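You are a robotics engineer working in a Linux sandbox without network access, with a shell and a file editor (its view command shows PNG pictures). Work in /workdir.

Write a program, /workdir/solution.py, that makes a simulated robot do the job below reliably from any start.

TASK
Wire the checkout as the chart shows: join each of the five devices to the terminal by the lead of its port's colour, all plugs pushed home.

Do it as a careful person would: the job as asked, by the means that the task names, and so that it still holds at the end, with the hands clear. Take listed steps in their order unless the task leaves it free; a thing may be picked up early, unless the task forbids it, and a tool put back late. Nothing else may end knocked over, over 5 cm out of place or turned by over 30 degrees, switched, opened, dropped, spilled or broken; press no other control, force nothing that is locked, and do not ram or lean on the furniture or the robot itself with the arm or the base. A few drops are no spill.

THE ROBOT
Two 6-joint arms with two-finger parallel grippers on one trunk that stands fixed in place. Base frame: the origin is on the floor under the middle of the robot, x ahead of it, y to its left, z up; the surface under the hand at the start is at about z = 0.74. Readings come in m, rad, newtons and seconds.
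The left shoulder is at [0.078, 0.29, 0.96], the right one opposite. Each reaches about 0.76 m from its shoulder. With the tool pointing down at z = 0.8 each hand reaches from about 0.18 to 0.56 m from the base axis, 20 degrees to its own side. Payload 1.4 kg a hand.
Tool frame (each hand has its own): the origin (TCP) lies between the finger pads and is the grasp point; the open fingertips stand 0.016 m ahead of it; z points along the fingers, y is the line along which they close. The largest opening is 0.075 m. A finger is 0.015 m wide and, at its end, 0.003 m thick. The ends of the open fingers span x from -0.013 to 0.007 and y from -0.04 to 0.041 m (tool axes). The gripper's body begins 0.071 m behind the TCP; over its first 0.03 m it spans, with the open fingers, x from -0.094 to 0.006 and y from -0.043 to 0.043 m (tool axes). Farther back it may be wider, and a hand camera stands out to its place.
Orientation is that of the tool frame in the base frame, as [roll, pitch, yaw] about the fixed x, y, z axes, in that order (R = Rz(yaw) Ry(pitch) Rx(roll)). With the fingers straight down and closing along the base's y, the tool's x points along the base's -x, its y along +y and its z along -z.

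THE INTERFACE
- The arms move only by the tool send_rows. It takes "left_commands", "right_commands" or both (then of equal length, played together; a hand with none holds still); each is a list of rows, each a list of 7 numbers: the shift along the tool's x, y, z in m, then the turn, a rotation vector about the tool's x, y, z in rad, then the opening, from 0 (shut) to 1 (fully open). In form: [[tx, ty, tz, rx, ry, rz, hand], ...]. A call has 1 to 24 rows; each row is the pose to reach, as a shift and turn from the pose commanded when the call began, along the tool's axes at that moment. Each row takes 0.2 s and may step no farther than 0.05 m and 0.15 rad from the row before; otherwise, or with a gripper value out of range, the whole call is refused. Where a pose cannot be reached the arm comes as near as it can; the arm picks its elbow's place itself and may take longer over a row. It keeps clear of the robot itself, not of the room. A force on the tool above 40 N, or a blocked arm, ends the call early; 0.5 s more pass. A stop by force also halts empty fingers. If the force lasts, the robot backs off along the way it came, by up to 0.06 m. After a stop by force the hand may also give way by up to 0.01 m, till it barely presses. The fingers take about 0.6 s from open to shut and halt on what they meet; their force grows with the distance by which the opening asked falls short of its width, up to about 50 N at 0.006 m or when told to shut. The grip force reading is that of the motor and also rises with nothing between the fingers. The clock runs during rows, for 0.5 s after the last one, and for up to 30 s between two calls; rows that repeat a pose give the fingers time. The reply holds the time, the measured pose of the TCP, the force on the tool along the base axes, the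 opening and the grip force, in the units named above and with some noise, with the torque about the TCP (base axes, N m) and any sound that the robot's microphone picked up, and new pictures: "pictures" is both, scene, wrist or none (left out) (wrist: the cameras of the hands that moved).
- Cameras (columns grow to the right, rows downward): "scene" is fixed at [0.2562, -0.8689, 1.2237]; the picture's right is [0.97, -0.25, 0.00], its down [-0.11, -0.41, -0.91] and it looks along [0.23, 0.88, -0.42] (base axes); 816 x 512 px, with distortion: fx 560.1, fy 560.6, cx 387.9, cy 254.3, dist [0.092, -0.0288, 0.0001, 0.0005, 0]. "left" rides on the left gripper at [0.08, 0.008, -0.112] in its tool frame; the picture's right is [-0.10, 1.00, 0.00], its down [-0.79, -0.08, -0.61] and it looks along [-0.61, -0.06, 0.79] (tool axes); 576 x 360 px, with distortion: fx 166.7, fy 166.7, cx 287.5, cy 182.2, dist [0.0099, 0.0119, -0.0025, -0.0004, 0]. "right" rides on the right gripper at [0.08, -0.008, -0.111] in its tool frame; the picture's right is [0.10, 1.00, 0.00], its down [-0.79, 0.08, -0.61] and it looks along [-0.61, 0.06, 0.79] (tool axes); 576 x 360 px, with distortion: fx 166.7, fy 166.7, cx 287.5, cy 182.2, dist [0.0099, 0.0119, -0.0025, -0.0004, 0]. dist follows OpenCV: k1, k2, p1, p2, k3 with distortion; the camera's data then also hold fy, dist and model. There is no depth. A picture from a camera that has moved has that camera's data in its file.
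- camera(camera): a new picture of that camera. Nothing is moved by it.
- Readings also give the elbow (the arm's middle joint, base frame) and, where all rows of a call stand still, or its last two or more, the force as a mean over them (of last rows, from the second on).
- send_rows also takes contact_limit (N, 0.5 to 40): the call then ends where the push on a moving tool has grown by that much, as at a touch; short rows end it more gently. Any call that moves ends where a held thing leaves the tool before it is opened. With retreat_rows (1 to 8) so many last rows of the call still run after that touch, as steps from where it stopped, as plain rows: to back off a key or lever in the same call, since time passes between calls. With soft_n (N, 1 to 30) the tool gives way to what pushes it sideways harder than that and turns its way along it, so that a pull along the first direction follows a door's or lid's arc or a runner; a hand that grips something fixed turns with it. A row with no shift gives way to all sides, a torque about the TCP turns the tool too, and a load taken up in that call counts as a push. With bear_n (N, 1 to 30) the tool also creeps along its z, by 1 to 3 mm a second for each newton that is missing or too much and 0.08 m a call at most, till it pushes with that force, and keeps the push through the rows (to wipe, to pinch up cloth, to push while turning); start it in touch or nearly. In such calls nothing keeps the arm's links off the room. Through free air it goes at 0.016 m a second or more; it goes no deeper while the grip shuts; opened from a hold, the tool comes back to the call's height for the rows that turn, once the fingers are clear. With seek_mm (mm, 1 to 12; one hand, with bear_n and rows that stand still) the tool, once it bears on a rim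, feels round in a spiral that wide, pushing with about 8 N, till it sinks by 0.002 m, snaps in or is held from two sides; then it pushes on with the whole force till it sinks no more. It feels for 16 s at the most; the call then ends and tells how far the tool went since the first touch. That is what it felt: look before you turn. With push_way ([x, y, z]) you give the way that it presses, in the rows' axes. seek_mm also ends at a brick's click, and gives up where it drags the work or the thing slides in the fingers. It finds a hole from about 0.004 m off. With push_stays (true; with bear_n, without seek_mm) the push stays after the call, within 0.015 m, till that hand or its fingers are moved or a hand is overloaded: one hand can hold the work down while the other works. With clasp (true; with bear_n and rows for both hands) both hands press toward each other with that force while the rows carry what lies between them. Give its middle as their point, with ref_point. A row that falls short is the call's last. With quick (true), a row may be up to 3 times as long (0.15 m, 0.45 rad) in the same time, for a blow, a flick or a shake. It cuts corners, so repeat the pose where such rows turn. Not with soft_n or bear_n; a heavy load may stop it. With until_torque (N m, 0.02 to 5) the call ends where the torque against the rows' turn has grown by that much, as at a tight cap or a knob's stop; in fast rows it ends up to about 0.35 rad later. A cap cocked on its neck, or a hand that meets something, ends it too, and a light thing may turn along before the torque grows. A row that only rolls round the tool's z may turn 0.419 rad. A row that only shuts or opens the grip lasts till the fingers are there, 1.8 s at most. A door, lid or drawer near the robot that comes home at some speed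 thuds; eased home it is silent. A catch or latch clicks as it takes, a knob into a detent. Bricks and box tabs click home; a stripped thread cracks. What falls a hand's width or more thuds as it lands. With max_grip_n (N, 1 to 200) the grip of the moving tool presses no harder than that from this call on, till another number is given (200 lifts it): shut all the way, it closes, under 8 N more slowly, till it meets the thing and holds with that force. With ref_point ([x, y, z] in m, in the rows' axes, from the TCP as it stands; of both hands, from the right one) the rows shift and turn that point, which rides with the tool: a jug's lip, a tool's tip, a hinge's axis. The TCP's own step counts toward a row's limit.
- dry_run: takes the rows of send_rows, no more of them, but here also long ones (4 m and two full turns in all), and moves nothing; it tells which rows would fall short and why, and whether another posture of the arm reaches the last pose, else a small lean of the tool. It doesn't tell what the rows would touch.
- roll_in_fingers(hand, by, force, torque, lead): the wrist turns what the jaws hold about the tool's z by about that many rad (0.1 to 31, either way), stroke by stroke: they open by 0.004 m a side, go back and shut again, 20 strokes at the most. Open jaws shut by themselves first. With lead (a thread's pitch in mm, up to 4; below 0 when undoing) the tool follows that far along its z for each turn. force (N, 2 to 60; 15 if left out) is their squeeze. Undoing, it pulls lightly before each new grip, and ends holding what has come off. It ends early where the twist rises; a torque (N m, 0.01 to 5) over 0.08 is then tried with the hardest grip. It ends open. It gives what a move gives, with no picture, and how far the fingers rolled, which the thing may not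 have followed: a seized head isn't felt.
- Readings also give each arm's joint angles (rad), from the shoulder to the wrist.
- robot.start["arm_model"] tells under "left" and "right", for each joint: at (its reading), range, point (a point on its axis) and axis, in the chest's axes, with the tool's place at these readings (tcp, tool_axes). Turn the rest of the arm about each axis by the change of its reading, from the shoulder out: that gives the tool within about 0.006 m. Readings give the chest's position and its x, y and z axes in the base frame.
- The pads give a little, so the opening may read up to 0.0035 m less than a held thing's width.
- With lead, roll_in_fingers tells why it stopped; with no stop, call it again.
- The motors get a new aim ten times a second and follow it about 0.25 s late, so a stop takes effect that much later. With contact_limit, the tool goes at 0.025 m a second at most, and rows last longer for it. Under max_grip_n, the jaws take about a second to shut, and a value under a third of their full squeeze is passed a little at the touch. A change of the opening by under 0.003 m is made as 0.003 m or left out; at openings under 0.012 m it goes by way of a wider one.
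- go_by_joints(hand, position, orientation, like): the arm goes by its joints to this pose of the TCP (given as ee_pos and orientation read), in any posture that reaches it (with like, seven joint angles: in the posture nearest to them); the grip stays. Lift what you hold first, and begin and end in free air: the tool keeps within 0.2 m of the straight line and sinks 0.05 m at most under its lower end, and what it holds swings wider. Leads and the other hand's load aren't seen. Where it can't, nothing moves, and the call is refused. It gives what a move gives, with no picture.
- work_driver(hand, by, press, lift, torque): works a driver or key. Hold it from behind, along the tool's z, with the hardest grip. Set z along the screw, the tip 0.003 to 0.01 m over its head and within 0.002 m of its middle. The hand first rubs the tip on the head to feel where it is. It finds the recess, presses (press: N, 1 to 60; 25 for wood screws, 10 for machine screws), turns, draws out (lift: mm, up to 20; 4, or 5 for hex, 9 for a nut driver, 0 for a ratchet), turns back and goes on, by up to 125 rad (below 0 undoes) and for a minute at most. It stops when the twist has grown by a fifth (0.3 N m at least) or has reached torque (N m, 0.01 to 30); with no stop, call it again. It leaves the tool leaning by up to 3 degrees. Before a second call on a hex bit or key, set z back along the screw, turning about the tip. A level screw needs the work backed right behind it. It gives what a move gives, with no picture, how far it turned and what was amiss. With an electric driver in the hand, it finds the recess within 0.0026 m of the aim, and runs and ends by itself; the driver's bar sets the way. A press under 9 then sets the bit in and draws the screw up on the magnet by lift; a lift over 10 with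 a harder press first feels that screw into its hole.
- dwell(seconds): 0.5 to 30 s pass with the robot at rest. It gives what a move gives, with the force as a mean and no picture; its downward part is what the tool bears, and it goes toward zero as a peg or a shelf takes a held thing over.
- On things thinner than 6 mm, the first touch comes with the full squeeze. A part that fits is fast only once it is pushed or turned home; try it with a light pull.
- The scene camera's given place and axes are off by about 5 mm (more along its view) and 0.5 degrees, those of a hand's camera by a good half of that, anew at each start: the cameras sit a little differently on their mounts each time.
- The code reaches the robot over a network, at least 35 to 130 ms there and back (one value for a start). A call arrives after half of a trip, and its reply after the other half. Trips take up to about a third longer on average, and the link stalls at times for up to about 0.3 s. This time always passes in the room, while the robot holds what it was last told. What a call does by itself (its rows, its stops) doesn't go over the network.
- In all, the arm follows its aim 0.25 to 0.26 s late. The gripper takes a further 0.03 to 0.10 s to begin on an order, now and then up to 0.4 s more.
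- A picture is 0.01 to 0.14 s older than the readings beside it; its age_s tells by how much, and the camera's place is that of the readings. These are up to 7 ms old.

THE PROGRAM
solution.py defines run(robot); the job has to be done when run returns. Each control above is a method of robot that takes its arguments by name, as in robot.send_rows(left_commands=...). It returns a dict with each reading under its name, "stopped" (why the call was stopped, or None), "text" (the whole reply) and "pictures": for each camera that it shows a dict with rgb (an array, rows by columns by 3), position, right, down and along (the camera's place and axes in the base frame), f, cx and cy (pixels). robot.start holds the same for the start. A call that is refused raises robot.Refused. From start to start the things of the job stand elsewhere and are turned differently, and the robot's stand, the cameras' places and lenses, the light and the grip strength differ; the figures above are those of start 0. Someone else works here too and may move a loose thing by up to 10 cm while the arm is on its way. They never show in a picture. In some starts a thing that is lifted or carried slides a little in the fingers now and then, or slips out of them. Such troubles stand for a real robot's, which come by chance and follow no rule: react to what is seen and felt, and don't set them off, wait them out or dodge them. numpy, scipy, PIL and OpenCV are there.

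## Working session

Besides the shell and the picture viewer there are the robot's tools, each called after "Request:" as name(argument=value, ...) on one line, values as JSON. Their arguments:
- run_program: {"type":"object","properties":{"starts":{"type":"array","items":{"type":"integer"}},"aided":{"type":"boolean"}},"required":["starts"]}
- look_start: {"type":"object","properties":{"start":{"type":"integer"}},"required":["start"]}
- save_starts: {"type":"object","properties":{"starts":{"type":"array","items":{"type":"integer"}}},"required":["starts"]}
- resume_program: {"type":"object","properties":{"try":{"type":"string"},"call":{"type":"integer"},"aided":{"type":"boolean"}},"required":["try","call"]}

Start 0 reads:
t: 0.0
left_ee_pos: [0.3009, 0.1441, 0.9968]
left_orientation: [-3.133, 0.002, 3.138]
left_force: [0.3, 1.1, -0.7]
left_wrist_torque: [-0.01, 0.03, -0.04]
left_opening: 0.0751
left_gripper_force: 0.0
left_joint angles: [0.497, 0.197, 0.0, 1.541, 1.396, 1.564, 0.494]
left_elbow: [0.1232, 0.2661, 1.2191]
right_ee_pos: [0.2862, -0.1699, 0.9964]
right_orientation: [3.131, -0.002, -3.14]
right_force: [0.0, 0.2, 0.1]
right_wrist_torque: [0.02, 0.0, 0.0]
right_opening: 0.0751
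right_gripper_force: 0.0
right_joint angles: [0.443, 0.103, 0.0, 1.653, 1.382, 1.56, 0.442]
right_elbow: [0.1019, -0.28, 1.223]
chest position: [0.0001, 0.0, 0.96]
chest axes: [[1.0, -0.0004, 0.0], [0.0004, 1.0, 0.0], [0.0, 0.0, 1.0]]
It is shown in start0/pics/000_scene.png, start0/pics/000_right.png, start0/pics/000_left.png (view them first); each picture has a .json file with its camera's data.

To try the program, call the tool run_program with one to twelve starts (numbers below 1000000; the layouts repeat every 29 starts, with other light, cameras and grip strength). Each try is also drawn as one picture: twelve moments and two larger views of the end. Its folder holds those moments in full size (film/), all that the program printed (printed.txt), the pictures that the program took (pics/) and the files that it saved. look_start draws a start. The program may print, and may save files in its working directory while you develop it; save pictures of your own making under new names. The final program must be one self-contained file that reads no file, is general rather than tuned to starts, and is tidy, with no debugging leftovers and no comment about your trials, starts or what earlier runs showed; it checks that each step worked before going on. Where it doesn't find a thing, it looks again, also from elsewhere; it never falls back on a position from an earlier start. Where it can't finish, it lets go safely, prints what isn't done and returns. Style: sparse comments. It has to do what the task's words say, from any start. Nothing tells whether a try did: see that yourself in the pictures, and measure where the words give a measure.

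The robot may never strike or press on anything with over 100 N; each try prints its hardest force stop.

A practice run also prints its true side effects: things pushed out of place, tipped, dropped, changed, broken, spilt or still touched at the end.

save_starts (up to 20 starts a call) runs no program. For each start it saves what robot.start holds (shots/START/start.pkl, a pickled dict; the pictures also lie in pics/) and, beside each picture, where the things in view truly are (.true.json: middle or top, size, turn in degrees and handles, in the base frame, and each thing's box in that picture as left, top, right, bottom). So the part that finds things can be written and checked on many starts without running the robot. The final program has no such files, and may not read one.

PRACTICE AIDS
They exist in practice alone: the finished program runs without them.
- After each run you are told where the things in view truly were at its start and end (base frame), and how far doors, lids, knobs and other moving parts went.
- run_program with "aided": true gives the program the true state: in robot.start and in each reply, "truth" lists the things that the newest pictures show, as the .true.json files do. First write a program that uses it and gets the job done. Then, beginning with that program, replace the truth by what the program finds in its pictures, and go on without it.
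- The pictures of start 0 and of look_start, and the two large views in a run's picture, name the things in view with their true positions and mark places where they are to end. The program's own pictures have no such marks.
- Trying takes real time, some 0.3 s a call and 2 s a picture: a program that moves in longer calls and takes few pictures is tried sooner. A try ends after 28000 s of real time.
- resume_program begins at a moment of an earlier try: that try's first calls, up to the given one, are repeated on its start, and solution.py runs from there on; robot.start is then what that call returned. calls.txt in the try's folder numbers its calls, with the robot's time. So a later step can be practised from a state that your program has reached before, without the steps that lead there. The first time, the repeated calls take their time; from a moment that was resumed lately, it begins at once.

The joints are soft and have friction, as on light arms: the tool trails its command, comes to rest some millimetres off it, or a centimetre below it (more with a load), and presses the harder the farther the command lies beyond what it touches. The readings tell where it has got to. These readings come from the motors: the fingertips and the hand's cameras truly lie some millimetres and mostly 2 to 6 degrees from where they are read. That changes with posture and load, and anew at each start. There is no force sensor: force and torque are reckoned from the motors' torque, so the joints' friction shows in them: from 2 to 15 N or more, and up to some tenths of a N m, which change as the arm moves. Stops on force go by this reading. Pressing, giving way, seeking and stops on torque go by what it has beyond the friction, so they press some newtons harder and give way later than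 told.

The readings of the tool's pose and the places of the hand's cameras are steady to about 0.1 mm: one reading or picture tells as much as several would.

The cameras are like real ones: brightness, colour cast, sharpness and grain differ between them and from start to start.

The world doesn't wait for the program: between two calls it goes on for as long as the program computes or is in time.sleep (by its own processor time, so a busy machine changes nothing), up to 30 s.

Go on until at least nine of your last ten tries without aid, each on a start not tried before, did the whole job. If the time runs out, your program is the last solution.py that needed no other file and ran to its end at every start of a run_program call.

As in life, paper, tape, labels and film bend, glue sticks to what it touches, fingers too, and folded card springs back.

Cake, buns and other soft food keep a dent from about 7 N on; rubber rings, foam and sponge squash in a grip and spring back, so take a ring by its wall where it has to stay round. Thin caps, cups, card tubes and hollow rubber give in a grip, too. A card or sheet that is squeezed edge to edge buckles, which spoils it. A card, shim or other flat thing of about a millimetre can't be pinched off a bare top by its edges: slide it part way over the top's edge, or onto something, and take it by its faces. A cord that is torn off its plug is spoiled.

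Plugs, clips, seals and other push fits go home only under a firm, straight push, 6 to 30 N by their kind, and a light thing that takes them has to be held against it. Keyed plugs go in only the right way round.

```bash
cd /workdir; ls -laR . | head -50; cat start0/pics/*.json; nproc; free -g; python3 -c "import sys, cv2, scipy, numpy; print(sys.version, cv2.__version__, scipy.__version__, numpy.__version__)"
```

```text
.:
total 16
drwxr-xr-x  4 agent agent 4096 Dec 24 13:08 .
drwxr-xr-x 22 root  root  4096 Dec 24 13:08 ..
drwxr-xr-x  2 agent agent 4096 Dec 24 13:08 pics
drwxr-xr-x  3 agent agent 4096 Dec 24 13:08 start0

./pics:
total 8
drwxr-xr-x 2 agent agent 4096 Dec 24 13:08 .
drwxr-xr-x 4 agent agent 4096 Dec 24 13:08 ..

./start0:
total 12
drwxr-xr-x 3 agent agent 4096 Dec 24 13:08 .
drwxr-xr-x 4 agent agent 4096 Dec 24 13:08 ..
drwxr-xr-x 2 agent agent 4096 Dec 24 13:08 pics

./start0/pics:
total 1124
drwxr-xr-x 2 agent agent   4096 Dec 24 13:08 .
drwxr-xr-x 3 agent agent   4096 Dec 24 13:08 ..
-rw-r--r-- 1 agent agent    278 Jan  1  1970 000_left.json
-rw-r--r-- 1 agent agent 317011 Jan  1  1970 000_left.png
-rw-r--r-- 1 agent agent    278 Jan  1  1970 000_right.json
-rw-r--r-- 1 agent agent 288187 Jan  1  1970 000_right.png
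-rw-r--r-- 1 agent agent    275 Jan  1  1970 000_scene.json
-rw-r--r-- 1 agent agent 517650 Jan  1  1970 000_scene.png
{"position": [0.2209, 0.1536, 1.1079], "right": [0.102, 0.9948, -0.0075], "down": [0.7853, -0.0759, 0.6145], "along": [0.6107, -0.0686, -0.7889], "f": 166.7, "cx": 287.5, "cy": 182.2, "fy": 166.7, "dist": [0.0099, 0.0119, -0.0025, -0.0004, 0], "model": "radial", "age_s": 0.056}{"position": [0.2061, -0.1792, 1.1081], "right": [-0.0977, 0.9952, 0.0123], "down": [0.7874, 0.0697, 0.6124], "along": [0.6086, 0.0695, -0.7904], "f": 166.7, "cx": 287.5, "cy": 182.2, "fy": 166.7, "dist": [0.0099, 0.0119, -0.0025, -0.0004, 0], "model": "radial", "age_s": 0.036}{"position": [0.2562, -0.8689, 1.2237], "right": [0.9683, -0.2498, 0.0], "down": [-0.1054, -0.4086, -0.9066], "along": [0.2265, 0.8778, -0.422], "f": 560.1, "cx": 387.9, "cy": 254.3, "fy": 560.6, "dist": [0.092, -0.0288, 0.0001, 0.0005, 0], "model": "radial", "age_s": 0.099}2
               total        used        free      shared  buff/cache   available
Mem:               3           0           3           0           0           3
Swap:              0           0           0
3.13.15 (main, Aug  5 2026, 12:25:43) [GCC 15.3.0] 4.12.0 1.16.1 2.3.5
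```

View /workdir/start0/pics/000_scene.png

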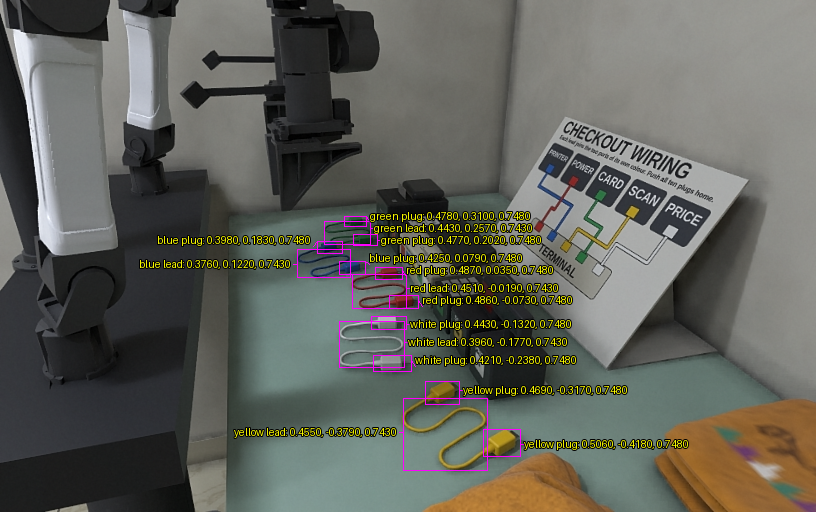

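View /workdir/start0/pics/000_right.png

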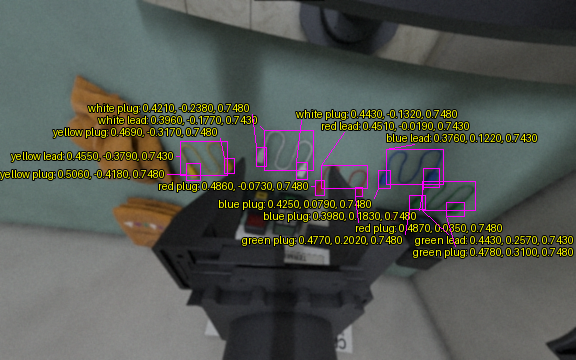

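View /workdir/start0/pics/000_left.png

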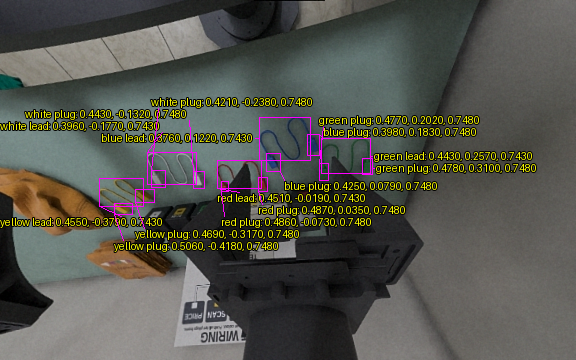

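Request:
save_starts(starts=[0,1,2,3,4,5,6,7,8,9,10,11,12,13,14,15,16,17,18,19])

```text
shots/0: start.pkl, pics/000_scene.true.json, pics/000_right.true.json, pics/000_left.true.json
shots/1: start.pkl, pics/000_scene.true.json, pics/000_right.true.json, pics/000_left.true.json
shots/2: start.pkl, pics/000_scene.true.json, pics/000_right.true.json, pics/000_left.true.json
shots/3: start.pkl, pics/000_scene.true.json, pics/000_right.true.json, pics/000_left.true.json
shots/4: start.pkl, pics/000_scene.true.json, pics/000_right.true.json, pics/000_left.true.json
shots/5: start.pkl, pics/000_scene.true.json, pics/000_right.true.json, pics/000_left.true.json
shots/6: start.pkl, pics/000_scene.true.json, pics/000_right.true.json, pics/000_left.true.json
shots/7: start.pkl, pics/000_scene.true.json, pics/000_right.true.json, pics/000_left.true.json
shots/8: start.pkl, pics/000_scene.true.json, pics/000_right.true.json, pics/000_left.true.json
shots/9: start.pkl, pics/000_scene.true.json, pics/000_right.true.json, pics/000_left.true.json
shots/10: start.pkl, pics/000_scene.true.json, pics/000_right.true.json, pics/000_left.true.json
shots/11: start.pkl, pics/000_scene.true.json, pics/000_right.true.json, pics/000_left.true.json
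shots/12: start.pkl, pics/000_scene.true.json, pics/000_right.true.json, pics/000_left.true.json
shots/13: start.pkl, pics/000_scene.true.json, pics/000_right.true.json, pics/000_left.true.json
shots/14: start.pkl, pics/000_scene.true.json, pics/000_right.true.json, pics/000_left.true.json
shots/15: start.pkl, pics/000_scene.true.json, pics/000_right.true.json, pics/000_left.true.json
shots/16: start.pkl, pics/000_scene.true.json, pics/000_right.true.json, pics/000_left.true.json
shots/17: start.pkl, pics/000_scene.true.json, pics/000_right.true.json, pics/000_left.true.json
shots/18: start.pkl, pics/000_scene.true.json, pics/000_right.true.json, pics/000_left.true.json
shots/19: start.pkl, pics/000_scene.true.json, pics/000_right.true.json, pics/000_left.true.json
```

Request:
look_start(start=1)

```text
t: 0.0
left_ee_pos: [0.2559, 0.0954, 1.0203]
left_orientation: [-3.133, 0.0, 3.14]
left_force: [0.3, -0.2, -0.3]
left_wrist_torque: [-0.01, -0.03, -0.02]
left_opening: 0.0749
left_gripper_force: 0.1
left_joint angles: [0.702, 0.171, 0.0, 1.478, 1.485, 1.564, 0.7]
left_elbow: [0.11, 0.258, 1.2201]
right_ee_pos: [0.3074, -0.1304, 0.9969]
right_orientation: [-3.138, 0.007, -3.137]
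right_force: [-0.6, 0.3, -1.1]
right_wrist_torque: [-0.01, 0.01, -0.01]
right_opening: 0.0749
right_gripper_force: 0.1
right_joint angles: [0.531, 0.248, 0.0, 1.477, 1.41, 1.576, 0.525]
right_elbow: [0.133, -0.257, 1.216]
chest position: [-0.0, 0.0001, 0.9599]
chest axes: [[1.0, -0.0004, 0.0], [0.0004, 1.0, 0.0], [0.0, 0.0, 1.0]]
pictures: runs/002_start1/pics/000_scene.png, runs/002_start1/pics/000_right.png, runs/002_start1/pics/000_left.png
```

```bash
cd /workdir; ls -R shots/0; cat shots/0/pics/000_scene.true.json; echo; python3 -c "
import pickle, numpy as np
d=pickle.load(open('shots/0/start.pkl','rb'))
def show(d,ind=0):
    for k,v in d.items():
        if isinstance(v,dict): print(' '*ind+str(k)+':'); show(v,ind+2)
        elif isinstance(v,np.ndarray) and v.size>20: print(' '*ind+str(k),v.shape,v.dtype)
        else: print(' '*ind+str(k),repr(v))
show(d)
"
```

```text
shots/0:
pics
start.pkl

shots/0/pics:
000_left.json
000_left.png
000_left.true.json
000_right.json
000_right.png
000_right.true.json
000_scene.json
000_scene.png
000_scene.true.json
{"time_s": 0.0, "things": [{"name": "blue lead", "centre": [0.376, 0.122, 0.743], "corners": [[0.358, 0.066, 0.744], [0.4, 0.072, 0.748], [0.373, 0.177, 0.748], [0.333, 0.162, 0.744]], "top_z": 0.748, "box": [297, 249, 350, 277]}, {"name": "blue plug", "centre": [0.398, 0.183, 0.748], "size": [0.018, 0.016, 0.054], "yaw": -76.0, "tilt": 90, "foot_top_z": [0.74, 0.756], "box": [317, 241, 342, 253]}, {"name": "blue plug", "centre": [0.425, 0.079, 0.748], "size": [0.018, 0.016, 0.054], "yaw": -75.0, "tilt": 90, "foot_top_z": [0.74, 0.756], "box": [339, 261, 365, 274]}, {"name": "red lead", "centre": [0.451, -0.019, 0.743], "corners": [[0.419, -0.068, 0.744], [0.461, -0.073, 0.748], [0.463, 0.035, 0.748], [0.42, 0.031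, 0.744]], "top_z": 0.748, "box": [352, 274, 406, 308]}, {"name": "red plug", "centre": [0.487, 0.035, 0.748], "size": [0.018, 0.016, 0.05], "yaw": -91.0, "tilt": 90, "foot_top_z": [0.74, 0.756], "box": [375, 267, 402, 279]}, {"name": "red plug", "centre": [0.486, -0.073, 0.748], "size": [0.018, 0.016, 0.05], "yaw": -91.0, "tilt": 90, "foot_top_z": [0.74, 0.756], "box": [389, 295, 418, 308]}, {"name": "green lead", "centre": [0.443, 0.257, 0.743], "corners": [[0.412, 0.208, 0.744], [0.453, 0.202, 0.748], [0.454, 0.31, 0.748], [0.412, 0.306, 0.744]], "top_z": 0.748, "box": [324, 221, 370, 244]}, {"name": "green plug", "centre": [0.478, 0.31, 0.748], "size": [0.018, 0.016, 0.05], "yaw": -90.0, "tilt": 90, "foot_top_z": [0.74, 0.756], "box": [344, 216, 366, 226]}, {"name": "green plug", "centre": [0.477, 0.202, 0.748], "size": [0.018, 0.016, 0.05], "yaw": -90.0, "tilt": 90, "foot_top_z": [0.74, 0.756], "box": [353, 234, 377, 245]}, {"name": "yellow lead", "centre": [0.455, -0.379, 0.743], "corners": [[0.442, -0.436, 0.744], [0.483, -0.427, 0.748], [0.495, -0.349, 0.742], [0.409, -0.344, 0.744]], "top_z": 0.748, "box": [403, 398, 487, 470]}, {"name": "yellow plug", "centre": [0.469, -0.317, 0.748], "size": [0.018, 0.016, 0.05], "yaw": -70.0, "tilt": 90, "foot_top_z": [0.74, 0.756], "box": [425, 381, 459, 404]}, {"name": "yellow plug", "centre": [0.506, -0.418, 0.748], "size": [0.018, 0.016, 0.05], "yaw": -70.0, "tilt": 90, "foot_top_z": [0.74, 0.756], "box": [483, 429, 520, 456]}, {"name": "white lead", "centre": [0.396, -0.177, 0.743], "corners": [[0.395, -0.233, 0.748], [0.45, -0.176, 0.742], [0.375, -0.123, 0.744], [0.356, -0.219, 0.744]], "top_z": 0.748, "box": [339, 321, 404, 367]}, {"name": "white plug", "centre": [0.443, -0.132, 0.748], "size": [0.018, 0.016, 0.055],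 "yaw": -102.0, "tilt": 90, "foot_top_z": [0.74, 0.756], "box": [371, 316, 406, 329]}, {"name": "white plug", "centre": [0.421, -0.238, 0.748], "size": [0.018, 0.016, 0.055], "yaw": -102.0, "tilt": 90, "foot_top_z": [0.74, 0.756], "box": [373, 355, 411, 371]}]}
stopped None
text 't: 0.0\nleft_ee_pos: [0.3009, 0.1441, 0.9968]\nleft_orientation: [-3.133, 0.002, 3.138]\nleft_force: [0.3, 1.1, -0.7]\nleft_wrist_torque: [-0.01, 0.03, -0.04]\nleft_opening: 0.0751\nleft_gripper_force: 0.0\nleft_joint angles: [0.497, 0.197, 0.0, 1.541, 1.396, 1.564, 0.494]\nleft_elbow: [0.1232, 0.2661, 1.2191]\nright_ee_pos: [0.2862, -0.1699, 0.9964]\nright_orientation: [3.131, -0.002, -3.14]\nright_force: [0.0, 0.2, 0.1]\nright_wrist_torque: [0.02, 0.0, 0.0]\nright_opening: 0.0751\nright_gripper_force: 0.0\nright_joint angles: [0.443, 0.103, 0.0, 1.653, 1.382, 1.56, 0.442]\nright_elbow: [0.1019, -0.28, 1.223]\nchest position: [0.0001, 0.0, 0.96]\nchest axes: [[1.0, -0.0004, 0.0], [0.0004, 1.0, 0.0], [0.0, 0.0, 1.0]]'
t 0.0
left_ee_pos [0.3009, 0.1441, 0.9968]
left_orientation [-3.133, 0.002, 3.138]
left_force [0.3, 1.1, -0.7]
left_wrist_torque [-0.01, 0.03, -0.04]
left_opening 0.0751
left_gripper_force 0.0
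left_joint angles [0.497, 0.197, 0.0, 1.541, 1.396, 1.564, 0.494]
left_elbow [0.1232, 0.2661, 1.2191]
right_ee_pos [0.2862, -0.1699, 0.9964]
right_orientation [3.131, -0.002, -3.14]
right_force [0.0, 0.2, 0.1]
right_wrist_torque [0.02, 0.0, 0.0]
right_opening 0.0751
right_gripper_force 0.0
right_joint angles [0.443, 0.103, 0.0, 1.653, 1.382, 1.56, 0.442]
right_elbow [0.1019, -0.28, 1.223]
chest position [0.0001, 0.0, 0.96]
chest axes [[1.0, -0.0004, 0.0], [0.0004, 1.0, 0.0], [0.0, 0.0, 1.0]]
pictures:
  scene:
    position array([ 0.2562, -0.8689,  1.2237])
    right array([ 0.9683, -0.2498,  0.    ])
    down array([-0.1054, -0.4086, -0.9066])
    along array([ 0.2265,  0.8778, -0.422 ])
    f 560.1
    cx 387.9
    cy 254.3
    fy 560.6
    dist array([ 0.092 , -0.0288,  0.0001,  0.0005,  0.    ])
    model 'radial'
    age_s 0.099
    rgb (512, 816, 3) uint8
  right:
    position array([ 0.2061, -0.1792,  1.1081])
    right array([-0.0977,  0.9952,  0.0123])
    down array([0.7874, 0.0697, 0.6124])
    along array([ 0.6086,  0.0695, -0.7904])
    f 166.7
    cx 287.5
    cy 182.2
    fy 166.7
    dist array([ 0.0099,  0.0119, -0.0025, -0.0004,  0.    ])
    model 'radial'
    age_s 0.036
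    rgb (360, 576, 3) uint8
  left:
    position array([0.2209, 0.1536, 1.1079])
    right array([ 0.102 ,  0.9948, -0.0075])
    down array([ 0.7853, -0.0759,  0.6145])
    along array([ 0.6107, -0.0686, -0.7889])
    f 166.7
    cx 287.5
    cy 182.2
    fy 166.7
    dist array([ 0.0099,  0.0119, -0.0025, -0.0004,  0.    ])
    model 'radial'
    age_s 0.056
    rgb (360, 576, 3) uint8
arm_model:
  left:
    at [0.49742, 0.1974, 0.0, 1.5413, 1.39679, 1.56416, 0.49375]
    range [[-2.58309, 3.01942], [-1.53589, 2.05949], [0.0, 0.0], [0.03491, 3.05433], [-1.53589, 1.53589], [0.03491, 3.10669], [-2.05949, 2.05949]]
    point [[0.06, 0.3, -0.0409], [0.0776, 0.2904, 0.0], [0.0776, 0.2904, 0.0], [0.1231, 0.2657, 0.2589], [0.3442, 0.1457, 0.2771], [0.3793, 0.1267, 0.2033], [0.3447, 0.1452, 0.1678]]
    axis [[0.0, 0.0, -1.0], [0.4771, 0.8788, 0.0], [0.0, 0.0, 0.0], [0.4771, 0.8788, 0.0], [0.4771, 0.8788, 0.0], [0.8788, -0.4771, 0.006], [-0.0021, 0.0087, 1.0]]
    slides [False, False, False, False, False, False, False]
    tcp [0.3009, 0.1442, 0.0367]
    tool_axes [[-1.0, 0.0036, -0.0022], [0.0037, 1.0, -0.0087], [0.0021, -0.0087, -1.0]]
  right:
    at [0.44331, 0.1028, 0.0, 1.65248, 1.3823, 1.56032, 0.44209]
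    range [[-2.58309, 3.01942], [-1.53589, 2.05949], [0.0, 0.0], [0.03491, 3.05433], [-1.53589, 1.53589], [0.03491, 3.10669], [-2.05949, 2.05949]]
    point [[0.06, -0.3, -0.0409], [0.0781, -0.2914, 0.0], [0.0781, -0.2914, 0.0], [0.1025, -0.2798, 0.2626], [0.33, -0.1718, 0.2766], [0.366, -0.1547, 0.2028], [0.3303, -0.1713, 0.1673]]
    axis [[0.0, 0.0, 1.0], [-0.4289, 0.9033, 0.0], [0.0, 0.0, 0.0], [-0.4289, 0.9033, 0.0], [-0.4289, 0.9033, 0.0], [-0.9033, -0.4289, -0.0039], [-0.0009, 0.0111, -0.9999]]
    slides [False, False, False, False, False, False, False]
    tcp [0.2862, -0.1699, 0.0364]
    tool_axes [[-1.0, -0.0013, 0.0009], [-0.0013, 0.9999, 0.0111], [-0.0009, 0.0111, -0.9999]]
```

Request:
save_starts(starts=[20,21,22,23,24,25,26,27,28])

```text
shots/20: start.pkl, pics/000_scene.true.json, pics/000_right.true.json, pics/000_left.true.json
shots/21: start.pkl, pics/000_scene.true.json, pics/000_right.true.json, pics/000_left.true.json
shots/22: start.pkl, pics/000_scene.true.json, pics/000_right.true.json, pics/000_left.true.json
shots/23: start.pkl, pics/000_scene.true.json, pics/000_right.true.json, pics/000_left.true.json
shots/24: start.pkl, pics/000_scene.true.json, pics/000_right.true.json, pics/000_left.true.json
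shots/25: start.pkl, pics/000_scene.true.json, pics/000_right.true.json, pics/000_left.true.json
shots/26: start.pkl, pics/000_scene.true.json, pics/000_right.true.json, pics/000_left.true.json
shots/27: start.pkl, pics/000_scene.true.json, pics/000_right.true.json, pics/000_left.true.json
shots/28: start.pkl, pics/000_scene.true.json, pics/000_right.true.json, pics/000_left.true.json
```

View /workdir/runs/002_start1/pics/000_scene.png

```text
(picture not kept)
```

```bash
cd /workdir; mkdir -p tmp; python3 -c "
import pickle, numpy as np, cv2, json
ims=[]
for s in range(29):
    d=pickle.load(open(f'shots/{s}/start.pkl','rb'))
    p=d['pictures']['scene']
    print(s,p['position'],p['along'],p['f'],p['rgb'].shape, d['chest position'], d['left_ee_pos'], d['right_ee_pos'])
    im=cv2.resize(p['rgb'][...,::-1],(816,512)).copy()
    cv2.putText(im,str(s),(10,30),0,1,(0,255,255),2)
    ims.append(im)
ims.append(ims[0]*0)
for k in range(5):
    g=ims[6*k:6*k+6]
    cv2.imwrite(f'tmp/sheet{k}.png',np.vstack([np.hstack(g[0:2]),np.hstack(g[2:4]),np.hstack(g[4:6])]))
"
```

```text
0 [ 0.2562 -0.8689  1.2237] [ 0.2265  0.8778 -0.422 ] 560.1 (512, 816, 3) [0.0001, 0.0, 0.96] [0.3009, 0.1441, 0.9968] [0.2862, -0.1699, 0.9964]
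1 [0.2713 0.0184 1.8156] [ 0.1639 -0.033  -0.9859] 629.7 (512, 816, 3) [-0.0, 0.0001, 0.9599] [0.2559, 0.0954, 1.0203] [0.3074, -0.1304, 0.9969]
2 [ 0.1492 -0.7751  1.1222] [ 0.2982  0.9018 -0.3129] 574.2 (512, 816, 3) [-0.0, 0.0001, 0.96] [0.3033, 0.1382, 0.9967] [0.2651, -0.0619, 0.9975]
3 [ 0.0942 -0.787   1.2998] [ 0.3274  0.7972 -0.5072] 535.9 (512, 816, 3) [-0.0002, -0.0, 0.9599] [0.2628, 0.0766, 0.9968] [0.2863, -0.1643, 0.9962]
4 [ 0.2412 -0.8756  1.215 ] [ 0.2319  0.8858 -0.4019] 581.4 (512, 816, 3) [0.0, 0.0001, 0.96] [0.2989, 0.1466, 0.997] [0.2898, -0.1673, 0.9963]
5 [ 0.082  -0.7136  1.2779] [ 0.4101  0.7731 -0.4838] 556.0 (512, 816, 3) [0.0001, 0.0, 0.9601] [0.2985, 0.1495, 0.9976] [0.2861, -0.1712, 0.9971]
6 [ 0.2448 -0.8268  1.1788] [ 0.1908  0.9034 -0.3839] 552.7 (512, 816, 3) [0.0, -0.0002, 0.96] [0.2604, 0.0784, 1.0212] [0.3027, -0.1492, 0.9992]
7 [ 0.2907 -0.131   1.8491] [ 0.0289  0.2622 -0.9646] 423.5 (512, 816, 3) [-0.0, 0.0001, 0.96] [0.2933, 0.4441, 0.9962] [0.3961, -0.3029, 0.8846]
8 [ 0.165  -0.8517  1.0661] [ 0.3272  0.9126 -0.2451] 597.5 (512, 816, 3) [-0.0001, 0.0001, 0.9599] [0.3043, 0.1407, 0.9969] [0.2893, -0.1651, 0.9959]
9 [ 0.2352 -0.2952  1.8267] [ 0.1164  0.2464 -0.9622] 532.1 (512, 816, 3) [0.0, -0.0001, 0.9601] [0.3047, 0.1333, 0.9967] [0.2578, -0.4711, 0.9949]
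10 [-0.1047 -0.1462  2.1212] [ 0.3482  0.1531 -0.9248] 688.3 (512, 816, 3) [-0.0001, 0.0001, 0.9601] [0.2883, 0.1674, 0.9967] [0.2913, -0.4171, 0.9964]
11 [ 0.244  -0.7137  1.2691] [ 0.2199  0.8489 -0.4806] 544.2 (512, 816, 3) [-0.0001, 0.0, 0.96] [0.3287, 0.2179, 0.9967] [0.2587, -0.0853, 0.9964]
12 [ 0.067  -0.7366  1.2253] [ 0.4173  0.8155 -0.401 ] 619.8 (512, 816, 3) [0.0001, 0.0, 0.9598] [0.3079, 0.1321, 0.9966] [0.2885, -0.1659, 0.9967]
13 [ 0.1356 -0.8976  1.1441] [ 0.331   0.8923 -0.3071] 639.9 (512, 816, 3) [-0.0001, -0.0001, 0.9601] [0.3, 0.1442, 0.9969] [0.2938, -0.1561, 0.9964]
14 [ 0.0721 -0.7329  1.268 ] [ 0.4192  0.7739 -0.4747] 548.1 (512, 816, 3) [-0.0, -0.0, 0.9599] [0.2573, 0.0885, 0.9965] [0.3054, -0.1326, 0.9971]
15 [ 0.263  -0.8459  1.1315] [ 0.189   0.9336 -0.3044] 617.6 (512, 816, 3) [0.0001, -0.0, 0.96] [0.2634, 0.0757, 0.9968] [0.3124, -0.1215, 0.9969]
16 [ 0.0828 -0.7051  1.2713] [ 0.3671  0.7978 -0.4782] 545.9 (512, 816, 3) [0.0001, -0.0001, 0.9599] [0.2472, 0.1142, 1.0296] [0.2547, -0.101, 1.017]
17 [-0.6284 -1.77    1.3591] [ 0.4975  0.8389 -0.2206] 688.3 (512, 816, 3) [-0.0001, -0.0, 0.9601] [0.3109, 0.1207, 0.9972] [0.2997, -0.1433, 0.9968]
18 [-0.0438 -0.7049  1.2074] [ 0.5258  0.7657 -0.3705] 640.2 (512, 816, 3) [0.0, 0.0, 0.9601] [0.3123, 0.1209, 0.9971] [0.2963, -0.1525, 0.9964]
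19 [ 0.1932 -0.8479  1.1527] [ 0.3127  0.8872 -0.3392] 584.1 (512, 816, 3) [0.0001, 0.0001, 0.9597] [0.2526, 0.1072, 1.028] [0.2912, -0.1619, 0.9965]
20 [-0.0897 -0.7065  1.0609] [ 0.5984  0.7732 -0.2099] 677.5 (512, 816, 3) [0.0003, 0.0, 0.9599] [0.3105, 0.1263, 0.9965] [0.2974, -0.1502, 0.9971]
21 [-0.3628 -1.1689  1.586 ] [ 0.461   0.7688 -0.4432] 688.3 (512, 816, 3) [0.0001, -0.0, 0.9601] [0.3013, 0.2539, 0.9963] [0.27, -0.0376, 0.9965]
22 [-0.0784 -0.7496  1.0848] [ 0.5048  0.8351 -0.2185] 688.3 (512, 816, 3) [-0.0, -0.0003, 0.9599] [0.2897, 0.1645, 1.0263] [0.2889, -0.4234, 0.9946]
23 [ 0.1258 -0.7856  1.1819] [ 0.3325  0.8636 -0.3791] 563.2 (512, 816, 3) [-0.0002, 0.0001, 0.96] [0.2835, 0.1734, 0.9961] [0.2639, -0.0657, 0.9974]
24 [ 0.8469 -0.5614  1.2001] [-0.4715  0.8085 -0.352 ] 656.8 (512, 816, 3) [0.0002, 0.0001, 0.9599] [0.2582, 0.345, 0.9952] [0.3918, -0.3023, 0.8849]
25 [-0.1437 -1.1427  1.2314] [ 0.4207  0.8637 -0.2777] 688.3 (512, 816, 3) [0.0001, -0.0, 0.9601] [0.3024, 0.139, 0.9968] [0.3026, -0.1385, 0.9964]
26 [-0.0227 -0.7027  1.2523] [ 0.4603  0.7633 -0.4534] 553.5 (512, 816, 3) [0.0001, 0.0, 0.9599] [0.3009, 0.1439, 1.0219] [0.3042, -0.1343, 0.997]
27 [-0.0283 -1.0586  1.526 ] [ 0.359   0.7715 -0.5252] 688.3 (512, 816, 3) [-0.0001, -0.0, 0.9602] [0.2602, 0.0782, 0.9971] [0.2823, -0.172, 0.9963]
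28 [ 0.2893 -0.7931  1.0982] [ 0.1642  0.9461 -0.2793] 593.0 (512, 816, 3) [0.0, -0.0, 0.9599] [0.3104, 0.2425, 0.9963] [0.2633, -0.0763, 0.997]
```

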